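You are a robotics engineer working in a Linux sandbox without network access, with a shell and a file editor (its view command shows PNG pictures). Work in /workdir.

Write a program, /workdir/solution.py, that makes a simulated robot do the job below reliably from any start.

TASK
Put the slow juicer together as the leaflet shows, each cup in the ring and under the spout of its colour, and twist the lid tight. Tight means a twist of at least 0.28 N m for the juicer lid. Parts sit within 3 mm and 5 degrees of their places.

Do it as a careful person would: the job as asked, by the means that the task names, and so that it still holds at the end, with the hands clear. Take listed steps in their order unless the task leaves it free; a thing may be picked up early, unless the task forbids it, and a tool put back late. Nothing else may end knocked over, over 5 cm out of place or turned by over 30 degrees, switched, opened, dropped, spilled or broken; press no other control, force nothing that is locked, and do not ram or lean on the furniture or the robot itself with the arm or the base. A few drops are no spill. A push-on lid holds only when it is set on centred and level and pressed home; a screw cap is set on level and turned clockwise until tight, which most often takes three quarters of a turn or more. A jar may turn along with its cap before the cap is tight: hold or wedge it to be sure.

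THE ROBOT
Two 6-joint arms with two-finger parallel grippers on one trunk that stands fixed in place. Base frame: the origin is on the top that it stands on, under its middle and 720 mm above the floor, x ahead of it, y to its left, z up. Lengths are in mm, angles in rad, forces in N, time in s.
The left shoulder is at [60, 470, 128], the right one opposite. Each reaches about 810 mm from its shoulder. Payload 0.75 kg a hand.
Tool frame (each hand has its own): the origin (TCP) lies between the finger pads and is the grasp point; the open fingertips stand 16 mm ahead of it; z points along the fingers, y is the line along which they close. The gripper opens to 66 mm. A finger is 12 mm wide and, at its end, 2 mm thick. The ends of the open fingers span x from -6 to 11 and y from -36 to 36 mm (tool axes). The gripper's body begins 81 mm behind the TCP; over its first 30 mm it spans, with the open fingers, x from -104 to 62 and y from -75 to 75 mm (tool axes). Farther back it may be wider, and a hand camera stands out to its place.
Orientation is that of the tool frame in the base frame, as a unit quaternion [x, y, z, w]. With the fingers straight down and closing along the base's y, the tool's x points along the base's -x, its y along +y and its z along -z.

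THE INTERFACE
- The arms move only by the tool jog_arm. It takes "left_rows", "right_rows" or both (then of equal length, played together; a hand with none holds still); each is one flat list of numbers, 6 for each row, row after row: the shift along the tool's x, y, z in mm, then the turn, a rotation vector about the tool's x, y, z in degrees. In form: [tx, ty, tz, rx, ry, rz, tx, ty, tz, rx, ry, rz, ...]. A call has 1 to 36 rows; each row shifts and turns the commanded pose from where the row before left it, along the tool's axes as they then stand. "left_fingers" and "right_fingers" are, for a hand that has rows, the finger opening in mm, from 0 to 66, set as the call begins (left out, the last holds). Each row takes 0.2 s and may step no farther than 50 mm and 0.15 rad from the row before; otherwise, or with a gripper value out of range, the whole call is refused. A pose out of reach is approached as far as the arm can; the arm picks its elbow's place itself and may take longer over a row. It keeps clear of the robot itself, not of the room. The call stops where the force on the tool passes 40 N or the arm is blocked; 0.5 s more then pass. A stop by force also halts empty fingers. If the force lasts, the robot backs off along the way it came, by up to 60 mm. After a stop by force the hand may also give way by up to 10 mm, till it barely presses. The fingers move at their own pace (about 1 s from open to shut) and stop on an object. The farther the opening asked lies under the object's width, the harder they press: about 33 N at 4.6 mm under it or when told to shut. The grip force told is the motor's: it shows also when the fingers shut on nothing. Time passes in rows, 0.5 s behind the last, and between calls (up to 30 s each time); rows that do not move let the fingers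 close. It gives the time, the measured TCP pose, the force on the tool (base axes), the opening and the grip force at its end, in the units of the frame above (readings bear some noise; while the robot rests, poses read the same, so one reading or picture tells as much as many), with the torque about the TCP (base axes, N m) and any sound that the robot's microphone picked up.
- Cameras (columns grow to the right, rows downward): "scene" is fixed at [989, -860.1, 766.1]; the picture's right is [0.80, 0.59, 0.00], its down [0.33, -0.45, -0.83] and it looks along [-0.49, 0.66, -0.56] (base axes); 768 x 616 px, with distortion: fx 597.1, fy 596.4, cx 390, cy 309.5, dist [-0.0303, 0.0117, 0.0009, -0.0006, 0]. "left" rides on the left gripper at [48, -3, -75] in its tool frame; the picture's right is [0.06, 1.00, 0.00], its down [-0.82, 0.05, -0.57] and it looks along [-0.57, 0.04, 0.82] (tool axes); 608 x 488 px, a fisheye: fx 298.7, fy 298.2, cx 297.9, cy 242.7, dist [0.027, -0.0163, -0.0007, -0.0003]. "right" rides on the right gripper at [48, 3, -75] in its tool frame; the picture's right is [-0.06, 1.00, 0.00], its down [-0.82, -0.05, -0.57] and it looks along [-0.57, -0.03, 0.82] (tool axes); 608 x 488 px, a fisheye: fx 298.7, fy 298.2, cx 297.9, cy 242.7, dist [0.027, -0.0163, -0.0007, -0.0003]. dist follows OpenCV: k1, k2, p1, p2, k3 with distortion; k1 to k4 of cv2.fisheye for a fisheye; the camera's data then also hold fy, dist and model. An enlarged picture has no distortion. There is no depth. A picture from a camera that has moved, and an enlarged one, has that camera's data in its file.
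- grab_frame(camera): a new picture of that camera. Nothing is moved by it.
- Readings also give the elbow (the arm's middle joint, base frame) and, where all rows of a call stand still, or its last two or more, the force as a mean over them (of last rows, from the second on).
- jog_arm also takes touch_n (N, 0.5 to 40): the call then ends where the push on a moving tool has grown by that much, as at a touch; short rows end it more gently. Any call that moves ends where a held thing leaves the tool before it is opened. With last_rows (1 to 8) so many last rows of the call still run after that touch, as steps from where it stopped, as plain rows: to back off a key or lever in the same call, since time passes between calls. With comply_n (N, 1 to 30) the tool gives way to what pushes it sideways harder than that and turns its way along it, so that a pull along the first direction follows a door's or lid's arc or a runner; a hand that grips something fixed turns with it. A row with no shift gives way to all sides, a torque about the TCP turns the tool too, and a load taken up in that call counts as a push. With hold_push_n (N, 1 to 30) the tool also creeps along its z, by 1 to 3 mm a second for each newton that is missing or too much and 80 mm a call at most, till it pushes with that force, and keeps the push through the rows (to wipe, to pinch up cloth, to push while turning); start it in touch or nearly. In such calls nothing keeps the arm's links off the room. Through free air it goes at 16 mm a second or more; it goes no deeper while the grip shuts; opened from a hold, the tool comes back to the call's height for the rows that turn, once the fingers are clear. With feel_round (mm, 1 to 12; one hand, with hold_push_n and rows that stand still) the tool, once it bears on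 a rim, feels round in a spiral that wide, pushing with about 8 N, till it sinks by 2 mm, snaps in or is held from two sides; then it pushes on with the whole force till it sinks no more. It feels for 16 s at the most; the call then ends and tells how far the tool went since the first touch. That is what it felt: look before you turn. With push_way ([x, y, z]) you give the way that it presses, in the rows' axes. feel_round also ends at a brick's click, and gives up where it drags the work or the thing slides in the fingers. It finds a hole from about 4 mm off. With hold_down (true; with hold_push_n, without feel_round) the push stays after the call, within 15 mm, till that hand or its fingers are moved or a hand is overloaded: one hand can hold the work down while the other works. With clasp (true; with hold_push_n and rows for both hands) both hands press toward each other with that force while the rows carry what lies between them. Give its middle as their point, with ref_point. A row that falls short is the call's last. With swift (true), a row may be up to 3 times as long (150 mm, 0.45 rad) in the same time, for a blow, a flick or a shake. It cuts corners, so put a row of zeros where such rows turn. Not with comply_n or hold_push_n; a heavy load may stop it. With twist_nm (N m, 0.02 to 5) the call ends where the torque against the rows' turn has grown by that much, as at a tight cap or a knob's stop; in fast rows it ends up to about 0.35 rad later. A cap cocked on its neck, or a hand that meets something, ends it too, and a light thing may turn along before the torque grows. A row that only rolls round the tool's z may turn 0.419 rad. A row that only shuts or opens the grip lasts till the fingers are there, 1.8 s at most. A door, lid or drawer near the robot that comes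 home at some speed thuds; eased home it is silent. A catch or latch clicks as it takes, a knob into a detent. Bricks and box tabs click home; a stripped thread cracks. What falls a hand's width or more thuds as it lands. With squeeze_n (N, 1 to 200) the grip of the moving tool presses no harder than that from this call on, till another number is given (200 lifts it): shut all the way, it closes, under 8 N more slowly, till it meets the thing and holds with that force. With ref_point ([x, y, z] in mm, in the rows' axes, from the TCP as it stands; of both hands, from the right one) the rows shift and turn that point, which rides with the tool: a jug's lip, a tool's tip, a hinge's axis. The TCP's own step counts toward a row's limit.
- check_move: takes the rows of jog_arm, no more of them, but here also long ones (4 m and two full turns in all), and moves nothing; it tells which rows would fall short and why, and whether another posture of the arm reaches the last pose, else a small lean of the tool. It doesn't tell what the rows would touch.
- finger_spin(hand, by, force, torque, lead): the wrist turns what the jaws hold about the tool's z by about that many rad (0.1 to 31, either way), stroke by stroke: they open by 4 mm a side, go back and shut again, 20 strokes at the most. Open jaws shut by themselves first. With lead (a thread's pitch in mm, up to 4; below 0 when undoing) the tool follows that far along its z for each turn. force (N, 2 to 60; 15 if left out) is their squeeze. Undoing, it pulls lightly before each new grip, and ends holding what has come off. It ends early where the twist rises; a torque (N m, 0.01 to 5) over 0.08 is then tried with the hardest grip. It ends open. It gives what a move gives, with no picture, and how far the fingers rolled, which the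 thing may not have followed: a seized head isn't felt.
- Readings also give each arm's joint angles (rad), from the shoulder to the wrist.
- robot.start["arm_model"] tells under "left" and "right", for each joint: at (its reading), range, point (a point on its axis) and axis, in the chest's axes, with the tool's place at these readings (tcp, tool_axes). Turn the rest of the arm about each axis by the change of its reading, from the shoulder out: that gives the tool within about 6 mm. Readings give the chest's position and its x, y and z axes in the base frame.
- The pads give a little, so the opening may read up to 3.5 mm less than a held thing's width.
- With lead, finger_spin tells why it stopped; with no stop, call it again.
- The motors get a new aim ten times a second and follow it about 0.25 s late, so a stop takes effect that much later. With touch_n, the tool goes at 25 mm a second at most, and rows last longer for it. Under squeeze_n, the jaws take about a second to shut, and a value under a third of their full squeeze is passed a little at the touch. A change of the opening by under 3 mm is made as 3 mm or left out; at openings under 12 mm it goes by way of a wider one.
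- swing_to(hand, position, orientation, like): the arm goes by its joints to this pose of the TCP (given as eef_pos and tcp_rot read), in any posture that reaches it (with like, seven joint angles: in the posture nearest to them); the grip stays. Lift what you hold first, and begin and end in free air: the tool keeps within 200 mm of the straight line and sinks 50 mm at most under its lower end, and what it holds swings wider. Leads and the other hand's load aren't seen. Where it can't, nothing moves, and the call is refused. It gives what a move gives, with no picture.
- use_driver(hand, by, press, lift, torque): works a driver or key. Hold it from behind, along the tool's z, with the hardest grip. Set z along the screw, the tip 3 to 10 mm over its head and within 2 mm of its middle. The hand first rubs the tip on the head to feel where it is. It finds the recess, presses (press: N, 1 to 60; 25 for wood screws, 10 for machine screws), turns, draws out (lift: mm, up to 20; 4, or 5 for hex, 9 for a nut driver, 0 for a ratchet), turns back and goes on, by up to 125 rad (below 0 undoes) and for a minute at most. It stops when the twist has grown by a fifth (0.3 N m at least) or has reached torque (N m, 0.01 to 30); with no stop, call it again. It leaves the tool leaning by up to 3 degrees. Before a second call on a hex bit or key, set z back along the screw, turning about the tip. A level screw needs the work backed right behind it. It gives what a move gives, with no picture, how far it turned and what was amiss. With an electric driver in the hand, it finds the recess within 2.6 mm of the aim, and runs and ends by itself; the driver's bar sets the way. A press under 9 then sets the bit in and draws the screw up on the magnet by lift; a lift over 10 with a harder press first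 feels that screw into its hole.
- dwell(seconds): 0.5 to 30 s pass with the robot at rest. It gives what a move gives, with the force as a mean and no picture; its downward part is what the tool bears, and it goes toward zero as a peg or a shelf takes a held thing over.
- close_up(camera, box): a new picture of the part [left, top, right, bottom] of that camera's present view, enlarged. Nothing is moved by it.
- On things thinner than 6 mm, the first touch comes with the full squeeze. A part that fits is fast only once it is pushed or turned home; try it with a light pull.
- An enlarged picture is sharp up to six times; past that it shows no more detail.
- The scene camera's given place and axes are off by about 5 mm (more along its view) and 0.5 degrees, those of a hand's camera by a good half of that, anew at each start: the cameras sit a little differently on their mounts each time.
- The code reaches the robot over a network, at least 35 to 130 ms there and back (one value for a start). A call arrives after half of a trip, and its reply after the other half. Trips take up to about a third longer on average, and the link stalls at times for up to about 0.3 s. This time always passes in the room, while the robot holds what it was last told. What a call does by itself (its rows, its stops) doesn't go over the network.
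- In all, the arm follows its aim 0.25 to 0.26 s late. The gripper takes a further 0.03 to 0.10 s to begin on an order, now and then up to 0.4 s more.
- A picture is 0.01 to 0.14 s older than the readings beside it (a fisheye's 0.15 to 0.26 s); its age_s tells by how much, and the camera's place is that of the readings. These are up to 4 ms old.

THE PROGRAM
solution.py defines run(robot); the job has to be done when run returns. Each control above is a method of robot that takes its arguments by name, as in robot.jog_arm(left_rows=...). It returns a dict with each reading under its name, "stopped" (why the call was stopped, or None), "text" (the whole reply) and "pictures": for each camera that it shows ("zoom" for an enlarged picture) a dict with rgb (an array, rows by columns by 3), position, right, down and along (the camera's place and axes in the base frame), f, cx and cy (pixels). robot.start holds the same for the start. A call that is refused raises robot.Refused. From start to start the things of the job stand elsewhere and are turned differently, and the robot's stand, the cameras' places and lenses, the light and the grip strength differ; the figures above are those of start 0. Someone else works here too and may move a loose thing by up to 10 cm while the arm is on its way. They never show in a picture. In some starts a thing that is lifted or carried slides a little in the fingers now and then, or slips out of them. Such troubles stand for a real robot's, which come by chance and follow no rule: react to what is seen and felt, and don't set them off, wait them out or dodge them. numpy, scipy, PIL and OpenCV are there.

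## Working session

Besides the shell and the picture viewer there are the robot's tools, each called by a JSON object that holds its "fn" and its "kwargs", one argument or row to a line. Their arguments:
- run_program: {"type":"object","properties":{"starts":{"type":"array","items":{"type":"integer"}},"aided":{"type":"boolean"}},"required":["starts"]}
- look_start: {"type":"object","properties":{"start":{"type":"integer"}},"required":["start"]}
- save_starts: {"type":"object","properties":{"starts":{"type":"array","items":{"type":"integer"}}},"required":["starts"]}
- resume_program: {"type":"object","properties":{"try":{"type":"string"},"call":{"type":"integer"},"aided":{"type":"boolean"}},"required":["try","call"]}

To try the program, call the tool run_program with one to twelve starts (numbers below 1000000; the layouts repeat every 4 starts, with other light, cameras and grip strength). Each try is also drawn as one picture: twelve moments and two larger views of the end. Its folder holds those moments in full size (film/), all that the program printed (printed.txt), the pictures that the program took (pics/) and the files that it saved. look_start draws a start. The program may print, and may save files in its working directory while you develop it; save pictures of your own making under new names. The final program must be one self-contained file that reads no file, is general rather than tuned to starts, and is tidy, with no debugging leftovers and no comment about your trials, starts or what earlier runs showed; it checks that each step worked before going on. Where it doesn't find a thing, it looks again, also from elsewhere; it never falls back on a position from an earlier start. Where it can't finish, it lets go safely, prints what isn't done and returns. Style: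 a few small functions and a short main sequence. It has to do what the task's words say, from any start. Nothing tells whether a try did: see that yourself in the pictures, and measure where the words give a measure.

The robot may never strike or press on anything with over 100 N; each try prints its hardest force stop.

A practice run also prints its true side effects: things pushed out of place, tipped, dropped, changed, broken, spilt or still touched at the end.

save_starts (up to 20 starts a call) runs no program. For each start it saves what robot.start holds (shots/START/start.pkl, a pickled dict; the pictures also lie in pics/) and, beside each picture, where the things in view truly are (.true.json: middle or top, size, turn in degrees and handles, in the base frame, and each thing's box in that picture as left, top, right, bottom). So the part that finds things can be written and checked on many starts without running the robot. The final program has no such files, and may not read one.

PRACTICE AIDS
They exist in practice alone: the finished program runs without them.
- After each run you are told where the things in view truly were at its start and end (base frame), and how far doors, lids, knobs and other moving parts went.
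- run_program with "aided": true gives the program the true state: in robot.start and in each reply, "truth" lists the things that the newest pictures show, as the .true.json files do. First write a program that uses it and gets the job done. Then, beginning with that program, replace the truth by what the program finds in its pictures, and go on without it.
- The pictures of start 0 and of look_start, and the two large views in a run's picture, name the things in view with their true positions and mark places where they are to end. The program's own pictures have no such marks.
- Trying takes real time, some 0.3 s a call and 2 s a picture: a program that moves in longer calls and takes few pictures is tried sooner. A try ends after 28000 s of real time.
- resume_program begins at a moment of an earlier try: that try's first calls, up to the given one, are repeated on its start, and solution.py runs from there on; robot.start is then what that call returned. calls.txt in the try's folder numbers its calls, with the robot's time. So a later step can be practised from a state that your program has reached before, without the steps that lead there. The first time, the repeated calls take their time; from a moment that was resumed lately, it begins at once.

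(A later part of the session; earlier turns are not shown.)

```bash
cd /workdir && cat dev/p7_world.py
```

```text
# ---------------------------------------------------------------- keeping track of the room

SLIDE = 8                                                       # how far a part usually slides in the fingers
POOR, FAIR, GOOD, CLEAR = 0.33, 0.5, 0.6, 0.7                   # how well a model's edges match a picture


def outline(body):
    """Points that enclose a part."""
    rings = [ring(r, z) for r, top in body.shape.bulk for z in (0, top)]
    return apply(body.T, np.concatenate([*rings, body.shape.points[::6]]))


def hand_points(width):
    """Points all over a gripper (tool frame)."""
    return np.concatenate([((block[:, None] + block) / 2)[np.triu_indices(len(block))][::3]
                           for block in gripper_blocks(width)] + gripper_blocks(width))


def leaflet_gap(points):
    """How far the points are from the leaflet and its stand, which lean in front of the trunk."""
    x, y, z = np.transpose(points)
    return np.maximum(abs(y) - 240, np.maximum(z - 270, (x + 0.7 * z - 300) / 1.2))


def best(matches, axis=None):
    """The best of the matches, leaving out what was not in sight."""
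    return np.fmax.reduce(matches, axis=axis)


def set_poses(poses):
    for thing, T in poses.items():
        thing.T = T


class World:
    """The arms, the parts and the scene camera, in one frame that the pictures keep true.

    Where a camera is to be named, an arm stands for its hand's camera and None for the scene's."""

    def __init__(self, robot):
        self.robot, self.parts, self.stack, self.surveyed = robot, {}, [], None
        self.arms = [Arm(robot, side) for side in ("left", "right")]
        self.lenses = {arm: View(robot.start["pictures"][arm.side]) for arm in self.arms}
        self.scene = self.lenses[None] = View(robot.start["pictures"]["scene"])

    def other(self, arm):
        return self.arms[arm is self.arms[0]]

    def view(self, arm, points=None):
        """A new picture: all that a camera sees, or the points enlarged."""
        name, lens = arm.side if arm else "scene", self.lenses[arm]
        if points is None:
            view = View(self.robot.grab_frame(camera=name)["pictures"][name])
        else:
            lens.T = arm.tool @ arm.camera if arm else lens.T
            pixels = lens.project(points)
            low, high = pixels.min(0), pixels.max(0)
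            spare = 15 * lens.focal[0] / norm(points.mean(0) - lens.T[:3, 3])
            half = lens.size * np.clip((((high - low) / 2 + spare) / lens.size).max(), 1 / 12, 0.499)
            middle = np.clip((low + high) / 2, half, lens.size - half)
            corners = [int(value) for value in (*(middle - half), *(middle + half))]
            view = View(self.robot.close_up(camera=name, box=corners)["pictures"]["zoom"])
        if arm:
            arm.stand_at(view.T @ inv(arm.mount))
        view.T = arm.tool @ arm.camera if arm else lens.T
        return view

    def gripper(self, arm):
        shape = Shape()
        for corners in gripper_blocks(arm.width):
            shape.block(corners)
        return Body(shape, arm.tool)

    def besides(self, *bodies):
        return [part for part in self.parts.values() if part not in bodies]

    def hiding(self, *bodies):
        """Everything that may hide the bodies."""
        return self.besides(*bodies) + [self.gripper(arm) for arm in self.arms]

    def calibrate(self, arm):
        """Learn where the hand's camera sits, from the open fingers in its picture."""
        view = self.view(arm)
        fingers = Body(finger_edges(arm.width), arm.tool)
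        free = Freedom([view], view.T[:3, 3], 3.5, 0.2)
        match = fit([view], [fingers], [], [free], 14, 2)[0].item()
        note("mount", arm.side, match, free.moved * free.spread)  #DBG
        if match > GOOD:
            arm.camera = inv(fingers.T) @ view.T

    def look(self, views, bodies, loose=(), enough=lambda seen: seen[0]):
        """Fit the hands' poses to the views (a dict by camera), and with them those of the `loose`
        groups: (members, pivot, mm, degrees).  Where the first body does not fit clearly, it may
        have been moved or have slid in the fingers, and is sought from farther off.
        Tells whether `enough` of the bodies were seen; if not, nothing is changed."""
        hands = {arm: self.gripper(arm) for arm in self.arms}
        others, pictures = self.besides(*bodies) + list(hands.values()), list(views.values())
        arms, before = list(filter(None, views)), {thing: thing.T for thing in [*pictures, *bodies, *others]}
        holders, results = [arm for arm in arms if arm.held], []

        def ride(arm, doubt, load):
            members = [views[arm], hands[arm], *filter(None, [load])]
            return Freedom(members, apply(arm.tool, -40 * UP), doubt, doubt / 3)

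        def fits_clearly(rides):
            freedoms = [Freedom(*group) for group in loose]
            match, score = fit(pictures, bodies, others, rides + freedoms, 7)
            lost = [m < FAIR for m, arm in zip(best(match, 1), views) if arm and not arm.held]
            missed = (match[[arm not in holders for arm in views]] < POOR).any(0)
            good = enough(((match > GOOD).any(0) | ((match > FAIR).sum(0) > 1)) & ~missed) and not any(lost)
            show(self, views, bodies, others, match, rides, freedoms, good, score)  #DBG
            results.append((good, score + (not results), {thing: thing.T for thing in before}))
            return good and not (match[:, 0] < CLEAR).any()

        for wide in (1, 2):
            rides = [ride(arm, wide * arm.doubt, arm.held) for arm in arms]
            for free in filter(lambda free: free.spread[0] > 1.2, rides):
                fit(pictures, bodies, others, [free], min(7 * free.spread[0], 60), 2 * wide - 1)
            if not fits_clearly(rides) and loose:
                members, pivot, shift, turn = loose[0]
                set_poses({arm.held: raised(arm.held.T, -SLIDE) for arm in holders})
                fit(pictures, bodies, others, [Freedom(members, pivot, 4 * shift, 4 * turn)], 35, 2)
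                for arm in holders:
                    fit([views[arm]], bodies, others, [ride(arm, 2 * arm.doubt, None)], 20)
                fits_clearly(rides)
            good, _, poses = max(results, key=itemgetter(0, 1))
            if good and (poses is results[0][2] or not holders):
                break
            grips = {arm.held: arm.tool @ inv(hands[arm].T) @ arm.held.T for arm in holders}
            set_poses(before | grips)
        set_poses(poses if good else before)
        for arm in arms * bool(good):
            arm.learn(hands[arm].T)
            arm.in_hand = inv(arm.tool) @ arm.held.T if arm.held else None
        return good

    def take_bearings(self, arm):
        """Learn where a hand is from all the parts that its camera sees."""
        view, parts = self.view(arm), self.besides(self.other(arm).held)
        parts.sort(key=lambda part: -len(visible_edges(view, part, self.hiding())[0]))
        return self.look({arm: view}, parts, enough=lambda seen: seen[0] or seen.sum() > 1)

    def confirm(self, name, T, arm=None):
        """Fit a part near a pose in an enlarged picture; returns match, body and view."""
        body = Body(SHAPES[name], T, name)
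        view, others = self.view(arm, outline(body)), self.hiding(self.parts.get(name))
        turn = (3, 3, 3) if name in self.parts else (0, 0, 3 * body.shape.handed)
        free = Freedom([body], apply(T, body.shape.height / 2 * UP), (5, 5, 6), turn)
        match = np.nan_to_num(fit([view], [body], others, [free], 12)[0].item())
        match *= min(3 * len(visible_edges(view, body, [body, *others])[0]) / len(body.shape.points), 1)
        former = self.parts.get(name, body).T
        body.T = max(both_ways(body.T), key=lambda T: colour_score(view, Body(body.shape, T), others)
                     + 0.2 * T[:3, 0] @ former[:3, 0])
        wrong_colour = colour_score(view, body, others) < -0.1 and not body.shape.handed
        show(self, {arm: view}, [body], others, np.array([[match]]), [], [], not wrong_colour, 0)  #DBG
        return 0 if wrong_colour else match, body, view

    def unexplained(self, view, name, arm):
        """The pixels where a lost part may show: beside the other parts and, for the scene camera,
        where something has changed since the survey."""
        mask = np.ones(view.rgb.shape[:2], np.uint8)
        if not arm:
            change = cv2.blur(view.tone - self.surveyed.tone, (3, 3))
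            mask = cv2.dilate(mask * (norm(change - np.median(change)) > 0.2), np.ones((9, 9)))
        for other in self.besides(self.parts[name]):
            for r, top in other.shape.bulk:
                pixels = view.project(apply(other.T, np.r_[ring(r, 0), ring(r, top)]))
                cv2.fillConvexPoly(mask, cv2.convexHull(pixels.astype(np.int32)), 0)
        return mask

    def search_for(self, name, view, arm=None):
        """Match, body and enlarged picture of the best place for a part in a view.
        A part that is sought anew may have fallen over."""
        shape, lost, found = SHAPES[name], name in self.parts, [(GOOD - 0.05, None, None)]
        mask = self.unexplained(view, name, arm) if lost else 1

        def is_free(places):
            gaps = [norm(places[:, :2] - other.T[:2, 3]) - other.shape.radius - shape.radius
                    for other in self.besides(self.parts.get(name))]
            return np.min([leaflet_gap(places * [1, 1, 0]), *gaps], 0) > -25

        for tilt in (0, shape.lies * DEG) if shape.lies and lost else (0,):
            for T in candidates(view, mask, shape, floor(name), tilt, is_free):
                match, body, closer = self.confirm(name, T, arm)
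                found.append((match + 0.1 * (lost and not arm), body, closer))
                if found[-1][0] > CLEAR:
                    return found[-1]
        return max(found, key=itemgetter(0))

    def survey(self):
        """Find the parts; their known sizes and heights then set the scene camera right."""
        self.surveyed, views = self.view(None), []
        for name in SHAPES:
            _, part, view = self.search_for(name, self.surveyed)
            if part:
                self.parts[name] = part
                views.append(view)
        parts = list(self.parts.values())
        if len(parts) < 3:
            raise Trouble("the parts were not found")
        rise = np.median([floor(part.name) - part.T[2, 3] for part in parts])
        for thing in [self.scene, *views, *parts]:
            thing.T = raised(thing.T, rise)
        for part in parts:
            part.T = grounded(part, self.scene)
        freedoms = [Freedom([part], part.T[:3, 3], (3, 3, 0), (0, 0, part.shape.handed)) for part in parts]
        freedoms.append(Freedom([self.scene, *views], self.scene.T[:3, 3], 5, 0.5))
        fit(views, parts, self.hiding(*parts), freedoms, 2)

    def find(self, name, *found):
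        """Look for a part all over the table: from the scene camera, then from each hand."""
        for arm in self.arms:
            if not arm.held:
                self.park(arm)
        found = [*found, self.search_for(name, self.view(None))]
        for offset, arm in product(((0, 0, 0), (60, 0, 90), (-20, -150, 60)), self.arms):
            if found[-1][0] < CLEAR and not arm.held:
                self.park(arm, offset)
                self.take_bearings(arm)
                found.append(self.search_for(name, self.view(arm), arm))
        _, part, view = max(found, key=itemgetter(0))
        if not part:
            raise Trouble(f"the {name} was not found")
        self.parts.setdefault(name, part).T = grounded(part, view)

    def review(self, name):
        """See that a part is still where it was on the table; if not, find it again."""
        part = self.parts[name]
        match, body, view = self.confirm(name, part.T if is_on_table(part) else part.home)
        if match > GOOD:
            part.T = grounded(body, view)
        else:
            self.find(name, (match, body, view))

    def clearance(self, points, ignore=()):
        """The least gap between the points and the table, the parts and the leaflet's stand."""
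        gaps = [points[:, 2] - BOARD_Z, leaflet_gap(points)]
        for part in self.besides(*ignore):
            p = apply(inv(part.T), points)
            gaps += [np.maximum(norm(p[:, :2]) - r, p[:, 2] - top) for r, top in part.shape.bulk]
        return np.min(gaps)

    def travel(self, arm, goal):
        """Take a hand to a pose, rising first as far as it has to to pass over everything."""
        goal, points, routes = arm.drawn_in(goal), hand_points(arm.width), []
        if arm.held:
            points = np.r_[points, apply(inv(arm.tool), outline(arm.held))]
        if norm(rotvec(inv(arm.aim) @ arm.read)) > 3 * DEG:
            arm.reset_aim()
        if distance(arm.tool, goal) < 25:
            return
        low, high = sorted([arm.tool[2, 3], goal[2, 3]])
        for level in np.arange(low, high + 200, 20):
            a, b = (raised(T, max(0, level - T[2, 3])) for T in (arm.tool, goal))
            a = arm.drawn_in(a)
            if arm.reaches(a) and arm.reaches(b) and arm.strain(b) < 2.5 or not routes:
                gap = min(self.clearance(apply(T, points), [arm.held]) for T in [a, *arm.sweep(a, b, 30)])
                routes.append((min(gap, 28), -level, a, b))
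                if gap >= 28:
                    break
        gap, _, a, b = max(routes, key=itemgetter(0, 1))
        note("travel", arm.side, "gap", gap, "up", a[2, 3] - arm.tool[2, 3], b[2, 3] - goal[2, 3], "q", arm.joints(goal), arm.strain(goal))  #DBG
        if gap < 0:
            raise Trouble(f"the {arm.side} hand has no clear way")
        pace, near = 18 if arm.held else 28, arm.forward(0.25 * arm.joints(a) + 0.75 * arm.joints(b))
        arm.follow(straight(arm.tool, a, pace) + arm.sweep(a, near, pace))
        arm.follow(arm.sweep(arm.tool, b, pace) + straight(b, goal, pace))
        note("  arrived", arm.miss(arm.tool, goal, 1))  #DBG

    def park(self, arm, offset=(0, 0, 0)):
        """Put a hand out of the way, looking at the table; the offset's y counts outwards."""
        shift = np.array([250, 0, 200]) + np.multiply(offset, [1, np.sign(arm.shoulder[1]), 1])
        self.travel(arm, tool_pose(arm.shoulder + shift, heading(shift), 10 * DEG))


def is_on_table(part):
    return part.foot() < 3 * BOARD_Z


def floor(name):
    return 0 if name == "motor" else BOARD_Z


def grounded(part, view):
    """The part's pose, moved along the view's ray till it rests on its floor."""
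    if lean(part.T) < 3 * DEG:
        part = Body(part.shape, upright(part.T), part.name)
    ray = part.T[:3, 3] - view.T[:3, 3]
    return pose(ray * (floor(part.name) - part.foot()) / ray[2]) @ part.T
```

```bash
cd /workdir && cat dev/p8_job.py | head -420
```

```text
# ---------------------------------------------------------------- the job

ROUGH = np.array([2.5, 2.5, 4, 1.5, 1.5, 1.5])                  # leeways: mm and degrees
FINE = np.array([1.0, 1.0, 1.0, 0.7, 0.7, 0.5])
STROKE = 60 * DEG                                               # one turn of the hand at the lid
TWIST = 0.45                                                    # N m: 0.28, and the joints' friction
LID_TRAVEL = 4.0                                                # how far the thread draws the lid down


@dataclass
class Step:
    """How a part goes on.  Heights are those of the part over its seat."""
    name: str
    base: str               # the part that it sits on
    seat: tuple             # where, in that one's frame
    hold: tuple             # radius and height at which the pads take it
    width: float            # how wide it is there
    opening: float
    tilts: tuple            # how far the hand may lean (degrees), the best first
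    heights: tuple          # where it is lined up; it is brought in at the first
    gate: float             # where its tightest fit begins
    deep: float             # below this it is in and may be let go
    stop: float = 0         # it is lowered no farther than this
    dip: float = 0          # it enters with one edge first, leaning by this many degrees ...
    bias: float = 0         # ... and shifted by this much away from that edge
    feel: float = 0         # it is turned through this many degrees till it takes


STEPS = [
    Step("juice cup", "motor", (-RING_X, 0, 11.3), (0, 70), 54, 66, (30, 40, 50), (45, 15), 6, 3),
    Step("pulp cup", "motor", (RING_X, 0, 11.3), (0, 70), 54, 66, (30, 40, 50), (45, 15), 6, 3),
    Step("drum", "motor", (0, 0, 124.1), (60.4, 74), 3, 32, (42, 46), (80, 58, 18), 9.6, 2.5),
    Step("strainer", "drum", (0, 0, 4), (54.5, 81), 6, 26, (55, 62), (110, 92, 25), 15, 12.5,
         stop=10.5, dip=3, bias=1.5),
    Step("auger", "motor", (0, 0, 139), (0, 78), 17, 50, (45, 50, 55), (100, 82, 43), 33, 6, feel=60),
    Step("lid", "drum", (0, 0, 78), (0, 64), 47, 66, (60, 70), (52, 16), 7, 3, dip=2, bias=-1.5),
    Step("pusher", "lid", (0, 0, 33), (0, 78), 30, 60, (65, 72, 80), (85, 63), 52, 35, dip=9, bias=1.5),
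]


@dataclass
class Grasp:
    """The hand points towards `azimuth`, leaning by `tilt`; it takes a rim on its left (`side` 1)
    or its right (-1)."""
    step: Step
    azimuth: float
    tilt: float
    side: int

    def ahead(self):
        return np.array([np.cos(self.azimuth), np.sin(self.azimuth), 0])

    def across(self):
        return self.side * np.cross(UP, self.ahead())

    def on(self, T, back=0):
        """The tool's pose on a part at T, or `back` mm away from it on the way in or out."""
        radius, height = self.step.hold
        left = unit(np.cross(T[:3, 2], self.ahead()))
        tool = tool_pose(apply(T, height * UP) + radius * self.side * left, self.azimuth, self.tilt)
        away = 0.7 * T[:3, 2] - 0.3 * np.cross(left, T[:3, 2]) if radius else -tool[:3, 2]
        return pose(back * away) @ tool

    def turned(self, angle):
        return replace(self, azimuth=self.azimuth + angle)

    def like(self, tool):
        return replace(self, azimuth=heading(tool[:, 2]), tilt=np.pi - lean(tool))


def seat_pose(world, step, height=0):
    return raised(upright(world.parts[step.base].T @ pose(step.seat)), height)


def off_seat(world, step):
    """How a part lies against its seat: mm sideways, mm up, degrees of lean or of wrong turn."""
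    part = world.parts[step.name]
    T = inv(seat_pose(world, step)) @ part.T
    angle = norm(rotvec(T)) if part.shape.handed else lean(T)
    return norm(apply(T, part.shape.fit_height * UP)[:2]), T[2, 3], angle / DEG


def is_seated(world, step):
    return np.less(off_seat(world, step), (4, 3, 2.5)).all()


def arm_for(world, step):
    home = world.parts[step.name].home
    return min(world.arms, key=lambda arm: norm(home[:3, 3] - arm.shoulder))


def azimuths(arm, T):
    """The ways in which a hand might point at a part at T."""
    return heading(T[:3, 3] - arm.shoulder) + np.arange(-70, 71, 10) * DEG


def grasp_cost(world, arm, grasp, T, rise):
    """How awkward and how cramped it is to hold a part at T and `rise` mm higher."""
    tools = [grasp.on(T), grasp.on(T, 70)]
    points = np.concatenate([apply(tool, hand_points(grasp.step.opening)) for tool in tools])
    gap = world.clearance(points, [world.parts[grasp.step.name], *world.stack[1:]])
    skew = wrap(grasp.azimuth - heading(T[:3, 3] - arm.shoulder))
    return (arm.strain(tools[0]) + arm.strain(raised(tools[0], rise))
            + max(0, 2 - gap / 12) ** 2 + 0.3 * skew ** 2)


def plan(world, arm, step):
    """The best pair of grasps: where the part is, and where it goes.  A fallen part is taken as if
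    the hand had fallen over with it."""
    part, seat, options = world.parts[step.name], seat_pose(world, step), []
    fall = lean(part.T) * (lean(part.T) > 25 * DEG)
    picks, puts = [heading(part.T[:, 2])] if fall else azimuths(arm, part.T), azimuths(arm, seat)
    if part.shape.handed:
        puts = picks + wrap(heading(seat[:, 0]) - heading(part.T[:, 0]))
    tilts = np.array(range(30, 91, 10) if fall else step.tilts) * DEG
    for tilt, side in product(tilts, (1, -1) if step.hold[0] else (1,)):
        takes = [Grasp(step, azimuth, tilt - fall, side) for azimuth in picks]
        gives = [Grasp(step, azimuth, tilt, side) for azimuth in puts]
        costs = np.add.outer([grasp_cost(world, arm, g, part.T, 80) for g in takes],
                             [max(grasp_cost(world, arm, g.turned(turn * DEG), seat, step.heights[0])
                                  for turn in {0, -step.feel}) for g in gives])
        costs += 0.2 * np.subtract.outer([arm.joints(g.on(part.T))[3] for g in takes],
                                         [arm.joints(g.on(seat))[3] for g in gives]) ** 2
        costs += 1e6 * part.shape.handed * (1 - np.eye(*costs.shape))
        i, j = np.unravel_index(costs.argmin(), costs.shape)
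        options.append((costs[i, j] + 0.5 * tilt, takes[i], gives[j]))
    cost, take, give = min(options, key=itemgetter(0))  #DBG
    note("PLAN", step.name, cost, arm.side, take.azimuth / DEG, give.azimuth / DEG, take.tilt / DEG, take.side)  #DBG
    return min(options, key=itemgetter(0))[1:]


def look_at_part(world, arm, part):
    """Measure a hand and the part that it is about to take, or has just taken, against each other."""
    views = {None: world.view(None, outline(part)), arm: world.view(arm)}
    if arm.held:
        loose = ([part], apply(arm.tool, PAD), 2, 3)
    elif is_on_table(part) and lean(part.T) < DEG / 10:
        loose = ([part], part.T[:3, 3], np.array([2, 2, 1]), UP * part.shape.handed)
    else:
        loose = ([part], part.T[:3, 3], 2, 1)
    if not world.look(views, [part, *world.besides(part)], [loose, ([views[None]], part.T[:3, 3], 1, 0)]):
        raise Trouble(f"the {part.name} is not where it should be")


def look_at_seat(world, arm, step, rocking=False):
    """Measure a part against what it goes on, in all the cameras that can see it; tells whether both
    were seen.  `rocking` allows for the whole stack leaning on the motor."""
    part, helper, stack = world.parts[step.name], world.other(arm), world.stack
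    if arm.held and arm.width < step.width / 4:
        raise Trouble(f"the {step.name} has slipped out of the fingers")
    around = np.r_[outline(part), outline(Body(part.shape, seat_pose(world, step, -25)))]
    views = {None: world.view(None, around)}
    if not step.seat[0]:
        views[helper] = world.view(helper, around)
    views[arm] = world.view(arm)
    loose = [([part], apply(arm.tool, PAD) if arm.held else part.T[:3, 3], 1.2, 1.5),
             ([views[None]], part.T[:3, 3], 1, 0)]
    if stack[1:]:
        loose.append((stack[1:], stack[1].T[:3, 3], np.array([0.4, 0.4, 0.1]), 0.15))
    if rocking:
        loose.insert(0, (stack[1:], stack[1].T[:3, 3], 0.7, np.array([1, 1, 0.3])))
    bodies = [part] + [other for other in world.besides(part) if is_near(other, stack[0])]
    seen = world.look(views, bodies, loose, enough=lambda seen: seen[0] and seen[1:].any())
    note("  OFF", step.name, np.array(off_seat(world, step)), (part.T - seat_pose(world, step))[:2, 3])  #DBG
    return seen


def is_seen_at_seat(world, arm, step):
    """Look for a part that was let go at its seat: in it, or else where it was left."""
    part = world.parts[step.name]
    for T in (seat_pose(world, step), part.T):
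        part.T = T
        if look_at_seat(world, arm, step) and not is_only_mesh(world, part):
            return True
    return False


def is_only_mesh(world, part):
    """Whether the strainer's mesh shows where a part's smooth face should be."""
    face, others = Body(part.shape.smooth, part.T), world.hiding()
    return face.shape and Sighting(world.view(None, outline(part)), face, others, []).is_rough()


def is_near(a, b):
    return norm((a.T - b.T)[:2, 3]) < 150


def approach(world, arm, grasp):
    """Bring the open hand before its part, and see that the part is still there."""
    part = world.parts[grasp.step.name]
    arm.open(grasp.step.opening)
    world.travel(arm, raised(grasp.on(part.T, 65), 45 * (is_on_table(part) and grasp.tilt > 0.4)))
    look_at_part(world, arm, part)
    arm.go(arm.drawn_in(grasp.on(part.T, 65)), ROUGH)


def take_hold(world, arm, grasp):
    """Bring the open fingers round the part under the cameras, and shut them."""
    part = world.parts[grasp.step.name]
    for _ in range(3):
        look_at_part(world, arm, part)
        if arm.is_at(grasp.on(part.T), 2 * FINE):
            break
        arm.grasp = grasp
        arm.go(grasp.on(part.T), 1.5 * FINE)
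    note("grasp miss", arm.miss(arm.tool, grasp.on(part.T), 1))  #DBG
    arm.grasp = grasp
    if not arm.is_at(grasp.on(part.T), 2 * ROUGH):
        raise Trouble(f"the fingers did not get round the {part.name}")
    arm.shut()
    note("width", arm.width)  #DBG
    if not holds(arm):
        raise Trouble(f"the fingers missed the {part.name}")


def holds(arm):
    width = arm.grasp.step.width
    return -2 < (arm.width - width) / (1 + width / 25) < 3


def pick(world, arm, grasp):
    part = world.parts[grasp.step.name]
    approach(world, arm, grasp)
    take_hold(world, arm, grasp)
    arm.held, arm.in_hand = part, inv(arm.tool) @ part.T
    arm.follow(straight(arm.tool, arm.drawn_in(raised(arm.tool, 30)), 5))
    look_at_part(world, arm, part)


def watch(world, arm):
    """Put a free hand where its camera has a clear view of the top of the motor."""
    grasp = Grasp(STEPS[-1], heading(world.stack[0].T[:3, 3] - arm.shoulder), 50 * DEG, 1)
    place = apply(world.stack[0].T, 320 * UP) - 175 * grasp.ahead()
    arm.open(66)
    world.travel(arm, tool_pose(place, grasp.azimuth, grasp.tilt))
    if arm.doubt > 2:
        world.take_bearings(arm)


def over_seat(world, arm, grasp, height):
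    """The tool's pose that holds its part `height` mm over the seat.

    A tight part comes leaning and a little aside, so that its low edge enters freely and guides
    the rest; it is centred and then set level as it passes its gate."""
    step, seat = grasp.step, seat_pose(world, grasp.step, height)
    tool = seat @ inv(arm.in_hand)
    turn = 0 if arm.held.shape.handed else grasp.azimuth - heading(tool[:, 2])
    dip = np.clip(height - step.gate + 1.5 + step.dip, 0, step.dip) * DEG
    bias = np.interp(height - step.gate, (-1, 2), (0, step.bias))
    return (about(apply(seat, arm.held.shape.fit_height * UP), dip * grasp.side * grasp.ahead(),
                  bias * grasp.across()) @ about(seat[:3, 3], turn * UP) @ tool)


def leeway_for(part, leeway):
    return leeway * [1, 1, 1, 1, 1, 1 if part.shape.handed else 6]


def line_up(world, arm, grasp, height):
    """Bring the held part to a height over its seat and see that it is there."""
    last = height == grasp.step.heights[-1]
    leeway = leeway_for(arm.held, FINE if last else ROUGH / 1.5)
    leeway[2] = 4
    for attempt in range(3):
        arm.go(over_seat(world, arm, grasp, height), leeway)
        if (arm.doubt > 1.2 or last and not attempt) and not look_at_seat(world, arm, grasp.step):
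            raise Trouble(f"the {grasp.step.name} or its seat was lost from sight")
        if arm.is_at(over_seat(world, arm, grasp, height), 1.3 * leeway):
            return


def turn_part(world, arm, part, angle, press, **options):
    """Set a gripped part upright on the motor's axis and turn it clockwise, pressing on it."""
    axis = np.r_[world.stack[0].T[:2, 3], part.T[2, 3]]
    tool = about(part.T[:3, 3], np.cross(part.T[:3, 2], UP), axis - part.T[:3, 3]) @ arm.tool
    arm.follow(straight(arm.tool, tool, 2), 3)
    turns = np.linspace(0, angle, max(round(angle / DEG / 2), 8) + 1)[1:]
    return arm.follow([about(axis, -turn * UP) @ tool for turn in turns], press, **options)


def lower(world, arm, grasp):
    """Let the held part down in small steps.  Where it bears on something, it is pressed only
    lightly, looked at and eased about.  Tells whether it went in."""
    step, leeway = grasp.step, leeway_for(arm.held, FINE)
    pressed, stalls = 0, 0
    for _ in range(70):
        height, stalled = off_seat(world, step)[1], pressed > 7
        note("   lower", height, pressed)  #DBG
        if stalled or height < step.stop:
            seen = look_at_seat(world, arm, step)
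            height, stalls = off_seat(world, step)[1], stalls + 1
            if height < step.deep and (height < step.stop + 3 or stalls > 2 or not seen):
                return True
            if stalls > 3 + step.feel / 7 or not seen:
                return False
            pressed -= 1
        drop = 0 if stalled else 2.5 if abs(height - step.gate) < 9 or height < 8 else 6
        goal, before = over_seat(world, arm, grasp, height - drop), arm.tool[2, 3]
        if stalled and step.feel and height > 13:
            turn_part(world, arm, arm.held, min(height / 3, 9) * DEG, 7)
            grasp, pressed = grasp.like(arm.tool), 8
        elif stalled and stalls > 1:
            way = np.array([np.cos(2.4 * stalls), np.sin(2.4 * stalls), 0])
            arm.steer(about(arm.held.T[:3, 3], (-1) ** stalls * DEG * UP, 1.2 * way) @ goal, leeway)
        else:
            arm.steer(goal, leeway)
        moved = abs(before - arm.tool[2, 3])
        pressed = max(0, pressed + drop - moved) * (0.5 if moved > 1.5 else 1)
    return False


def let_go(arm):
    """Take the push off, open the fingers and back away the way they came."""
    arm.relax()
    arm.open(arm.grasp.step.opening)
    back_off(arm)


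def back_off(arm):
    grasp, arm.grasp = arm.grasp.like(arm.tool), None
    away = (grasp.on(pose(), 70) - grasp.on(pose()))[:3, 3]
    arm.follow(straight(arm.tool, pose(away) @ arm.tool, 7))


def place(world, arm, grasp):
    step = grasp.step
    outward = pose(world.stack[0].T[:3, 0] * np.sign(step.seat[0]) * 20)
    world.travel(arm, outward @ over_seat(world, arm, grasp, step.heights[0]))
    if not look_at_seat(world, arm, step):
        raise Trouble(f"the {step.name} or its seat was lost from sight")
    arm.go(over_seat(world, arm, grasp, step.heights[0] - 8), ROUGH)
    for height in step.heights[1:-1]:
        line_up(world, arm, grasp, height)
    for _ in range(4):
        line_up(world, arm, grasp, step.heights[-1])
        checkpoint(world, "lined up " + step.name, arm=arm.side, grasp=vars(grasp) | {"step": step.name})  #DBG
        if lower(world, arm, grasp):
            return let_go(arm)
        arm.follow(straight(arm.tool, raised(arm.tool, step.heights[-1] + 12 - off_seat(world, step)[1]), 5))
    raise Trouble(f"the {step.name} did not go in")


def is_left_at_seat(world, step):
    """Whether an earlier attempt has left a part at its seat; both hands look into the juicer."""
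    if off_seat(world, step)[0] > 60:
        return False
    for arm in world.arms * (not step.seat[0]):
        watch(world, arm)
    return is_seen_at_seat(world, arm_for(world, step), step)


def mount(world, step):
    """Put a part in its place, from the table or from wherever an earlier attempt has left it."""
    checkpoint(world, step.name)  #DBG
    part = world.parts[step.name]
    if not is_left_at_seat(world, step):
        world.review(step.name)
        part.home = raised(upright(part.T), BOARD_Z - part.T[2, 3])
    if not is_seated(world, step):
        arm = arm_for(world, step)
        take, give = plan(world, arm, step)
        if not step.seat[0]:
            watch(world, world.other(arm))
        pick(world, arm, take)
        place(world, arm, give)
        if not (is_seen_at_seat(world, arm, step) and is_seated(world, step)):
            raise Trouble(f"the {step.name} does not sit in its place")
    world.stack += [part] * (not step.seat[0])


def plan_twist(world, step):
    """The arm and the grasp from which the lid is turned through a stroke most easily."""
    lid, options = world.parts[step.name], []
    for arm, tilt in product(world.arms, np.arange(50, 71, 5) * DEG):
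        grasp = Grasp(step, heading(lid.T[:3, 3] - arm.shoulder) + STROKE / 2, tilt, 1)
        cost = max(arm.strain(grasp.turned(-turn).on(lid.T, back))
                   for turn in np.linspace(0, STROKE, 5) for back in (0, 65))
        options.append((cost + tilt, arm, grasp))
    return min(options, key=itemgetter(0))[1:]


def is_screwed_down(world, arm, step):
    """Look whether the lid has gone down its thread, with the drum still flat on the motor."""
    seen = look_at_seat(world, arm, step, rocking=True)
    aside, height, angle = off_seat(world, step)
    return seen and aside < 4 and height < -LID_TRAVEL + 1.5 and max(angle, lean(world.stack[1].T) / DEG) < 1.5


def tighten(world, step):
    """Twist the lid by its chute, stroke by stroke, till the twist has risen past the mark."""
    checkpoint(world, "twist")  #DBG
    lid = world.parts[step.name]
    arm, grasp = plan_twist(world, step)
    watch(world, world.other(arm))
    arm.reset_aim()
    approach(world, arm, grasp)
    for torque in [TWIST] * 7 + [0.7 * TWIST] * 5:
        take_hold(world, arm, grasp)
        stopped = turn_part(world, arm, lid, STROKE, 4, may_stop=True, twist_nm=torque)
        note("stroke", stopped, arm.torque[2])  #DBG
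        resisted = "torque grew" in stopped if stopped else arm.torque[2] > TWIST
        arm.open(step.opening)
        if is_screwed_down(world, arm, step) and resisted:
            return back_off(arm)
        turned = wrap(heading(arm.tool[:, 2]) - grasp.azimuth)
        arm.follow([grasp.turned(share * turned).on(lid.T) for share in 1 - eased(15)])
    raise Trouble("the lid did not come tight")


def put_back(world, arm):
    """Stand a held part where it came from."""
    home = arm.held.home
    tool = home @ inv(arm.in_hand)
    if not arm.held.shape.handed:
        grasp = arm.grasp.like(tool)
        turn = min(azimuths(arm, home) - grasp.azimuth,
                   key=lambda turn: grasp_cost(world, arm, grasp.turned(turn), home, 40))
        tool = about(home[:3, 3], turn * UP) @ tool
    world.travel(arm, raised(tool, 40))
    world.take_bearings(arm)
    arm.go(raised(tool, 15), ROUGH)
```

```bash
cd /workdir && sed -n 420,480p dev/p8_job.py && cat dev/m1.py dev/p5_find.py dev/x8.py
```

```text
    arm.go(raised(tool, 15), ROUGH)
    arm.follow(straight(arm.tool, tool, 3), 7)
    arm.held.T = home


def clear_hands(world):
    """Get both hands empty and out of the way, setting down what they hold."""
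    for arm in sorted(world.arms, key=lambda arm: not arm.grasp):
        if arm.held and holds(arm):
            put_back(world, arm)
        if arm.grasp:
            let_go(arm)
        world.park(arm)


def recover(world):
    """After trouble: clear the hands and see where they and the juicer are."""
    clear_hands(world)
    if world.stack:
        if not is_seated(world, STEPS[0]):
            world.review("motor")
        for arm in world.arms:
            world.take_bearings(arm)


def persist(world, action, *details):
    """Do something, in several attempts if need be; tells whether it worked."""
    for attempt in range(6):
        try:
            if attempt:
                recover(world)
            action(world, *details)
            return True
        except (Trouble, world.robot.Refused) as trouble:
            print("trouble:", trouble)
            note("TROUBLE", trouble)  #DBG
            checkpoint(world, "trouble")  #DBG
    return False


def get_ready(world):
    for arm in world.arms:
        world.park(arm)
        world.calibrate(arm)
    world.survey()
    for arm in world.arms:
        world.take_bearings(arm)
    for name in SHAPES:
        if name not in world.parts:
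            world.find(name)
    world.stack.append(world.parts["motor"])


def run(robot):
    world = World(robot)
    jobs = [(f"the {step.name} is not in its place", mount, step) for step in STEPS]
    jobs.insert(-1, ("the lid is not tight", tighten, STEPS[-2]))
    if persist(world, get_ready):
        while jobs and persist(world, *jobs[0][1:]):
            jobs.pop(0)
    undone = [job[0] for job in jobs]
    if not persist(world, clear_hands):
        undone.append("the hands are not clear")
    print("not done: " + ", ".join(undone) if undone else "done")
# ---------------------------------------------------------------- searching a picture for a part

WORK_AREA = ((230, 730), (-640, 640))


def edge_maps(view, blur):
    """Edge strength across each of 8 directions, less what all directions have in common."""
    tone = cv2.GaussianBlur(np.log(view.rgb.astype(np.float32) + 40), (0, 0), blur)
    du, dv = (cv2.Sobel(tone, -1, *order) * blur / 4 for order in ((1, 0), (0, 1)))
    rises = [norm(du * np.cos(a) + dv * np.sin(a)) for a in np.arange(8, dtype="f") * np.pi / 8]
    maps = [np.maximum(rise - rises[k - 4], 0) for k, rise in enumerate(rises)]
    maps = [m / (m + 0.08) for m in maps]
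    return np.array([cv2.dilate(m, np.ones((2 * round(blur) + 1,) * 2)) -
                     cv2.GaussianBlur(m, (0, 0), 6 * blur) for m in maps])


def lookup(view, table, points, *lead):
    """The entries of a picture-shaped table at the points' pixels; 0 outside the picture."""
    pixels = view.project(points)
    u, v = np.moveaxis(np.clip(np.rint(pixels), 0, view.size - 1).astype(int), -1, 0)
    return table[(*lead, v, u)] * view.shows(pixels, 1)


def colour_score(view, body, others=()):
    """How well the body's orange and grey spots agree with the picture, from -1 to 1."""
    red, blue = view.rgb[..., 0].astype(float), view.rgb[..., 2].astype(float)
    warmth = np.clip(((red - blue) / (red + blue + 20) - 0.22) * 5, -1, 1)
    spots = apply(body.T, np.r_[body.shape.orange, body.shape.grey])
    signs = np.r_[np.ones(len(body.shape.orange)), -np.ones(len(body.shape.grey))]
    for other in [body, *others]:
        back = inv(other.T)
        signs *= ~other.shape.veil.hides(apply(back, spots), apply(back, view.T[:3, 3]))
    return lookup(view, warmth, spots) @ signs / max(abs(signs).sum(), 6)


def both_ways(T):
    return T, T @ pose(turn=np.pi * UP)


def scores(view, maps, body, shifts):
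    """How well the body's edges match the picture when it is shifted by each of the shifts."""
    points, _, normals = visible_edges(view, body, [body])
    if len(points) < 20:
        return np.zeros(len(shifts))
    some = slice(None, None, len(points) // 150 + 1)
    bins = np.rint(np.arctan2(normals[some, 1], normals[some, 0]) * 8 / np.pi).astype(int) % 8
    return lookup(view, maps, points[some] + shifts[:, None], bins).mean(1)


def candidates(view, mask, shape, z, tilt, is_free, count=6):
    """The likeliest poses of a shape that rests at height z on a free place, leaning by `tilt`."""
    rest = Body(shape, pose(turn=(0, tilt, 0)) @ pose(-shape.height / 2 * UP))
    pixel = norm(np.r_[np.mean(WORK_AREA, axis=1), z] - view.T[:3, 3]) / view.focal[0]
    maps = mask * edge_maps(view, max(0.7, (2 if tilt else 1.1) / pixel))

    def turned(place, step):
        return [pose(place, yaw * UP) @ rest.T for yaw in np.arange(0, 360, step) * DEG]

    tile = box(np.arange(-39, 40, 3), np.arange(-39, 40, 3), [0])
    fine = box(np.arange(-3, 4, 1.5), np.arange(-3, 4, 1.5), [0])
    centres = box(*(np.arange(low + 39, high + 40, 81) for low, high in WORK_AREA), [z - rest.foot()])
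    places = (centres[:, None] + tile).reshape(-1, 3)
    rough = np.ravel([np.max([scores(view, maps, Body(shape, T), tile)
                              for T in turned(centre, 10 if tilt else 360)], 0) for centre in centres])
    rough[~is_free(places)], found = -1, []
    for _ in range(3 * count):
        place = places[rough.argmax()]
        rough[norm(places - place) < 12] = -1
        poses = turned(place, 5 if tilt or shape.handed else 360)
        score = np.array([scores(view, maps, Body(shape, T), fine) for T in poses])
        way, shift = np.unravel_index(score.argmax(), score.shape)
        T = pose(fine[shift]) @ poses[way]
        found.append((score.max() + 0.1 * max(colour_score(view, Body(shape, W)) for W in both_ways(T)), T))
    return [T for _, T in sorted(found, key=lambda option: -option[0])[:count]]


_pick=pick; _dropped=set()
def pick(world, arm, grasp):
    _pick(world, arm, grasp)
    name=grasp.step.name
    if name in ('juice cup','strainer','auger','pusher') and name not in _dropped:
        _dropped.add(name)
        axis=np.cross(UP,grasp.ahead())
        ang={'juice cup':45,'strainer':55,'auger':55,'pusher':55}[name]*DEG
        keep=arm.tool.copy()
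        goal=about(apply(arm.tool,PAD),ang*axis,(0,0,-30 if name!='strainer' else -10))@arm.tool
        arm.follow(straight(arm.tool,goal,6))
        held=arm.held
        arm.play([arm.aim]*5,66)
        arm.follow(straight(arm.tool,raised(keep,60),10))
        arm.shut()
        note('DROPPED',name,arm.width)
        checkpoint(world,'dropped')
_left=is_left_at_seat
def is_left_at_seat(world,step):
    if off_seat(world,step)[0]<60 and not step.seat[0]:
        keep={p:p.T for p in world.parts.values()}
        for arm in world.arms: watch(world,arm)
        note('PROBE',step.name,is_seen_at_seat(world, arm_for(world, step), step))
        set_poses(keep)
        for arm in world.arms: world.park(arm)
    return _left(world,step)
def run(robot):
    world = World(robot)
    jobs = [(f"the {step.name} is not in its place", mount, step) for step in STEPS]
    jobs.insert(-1, ("the lid is not tight", tighten, STEPS[-2]))
    if persist(world, get_ready):
        while jobs and persist(world, *jobs[0][1:]):
            jobs.pop(0)
    undone = [job[0] for job in jobs]
    if not persist(world, clear_hands):
        undone.append("the hands are not clear")
    print("not done: " + ", ".join(undone) if undone else "done")
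```

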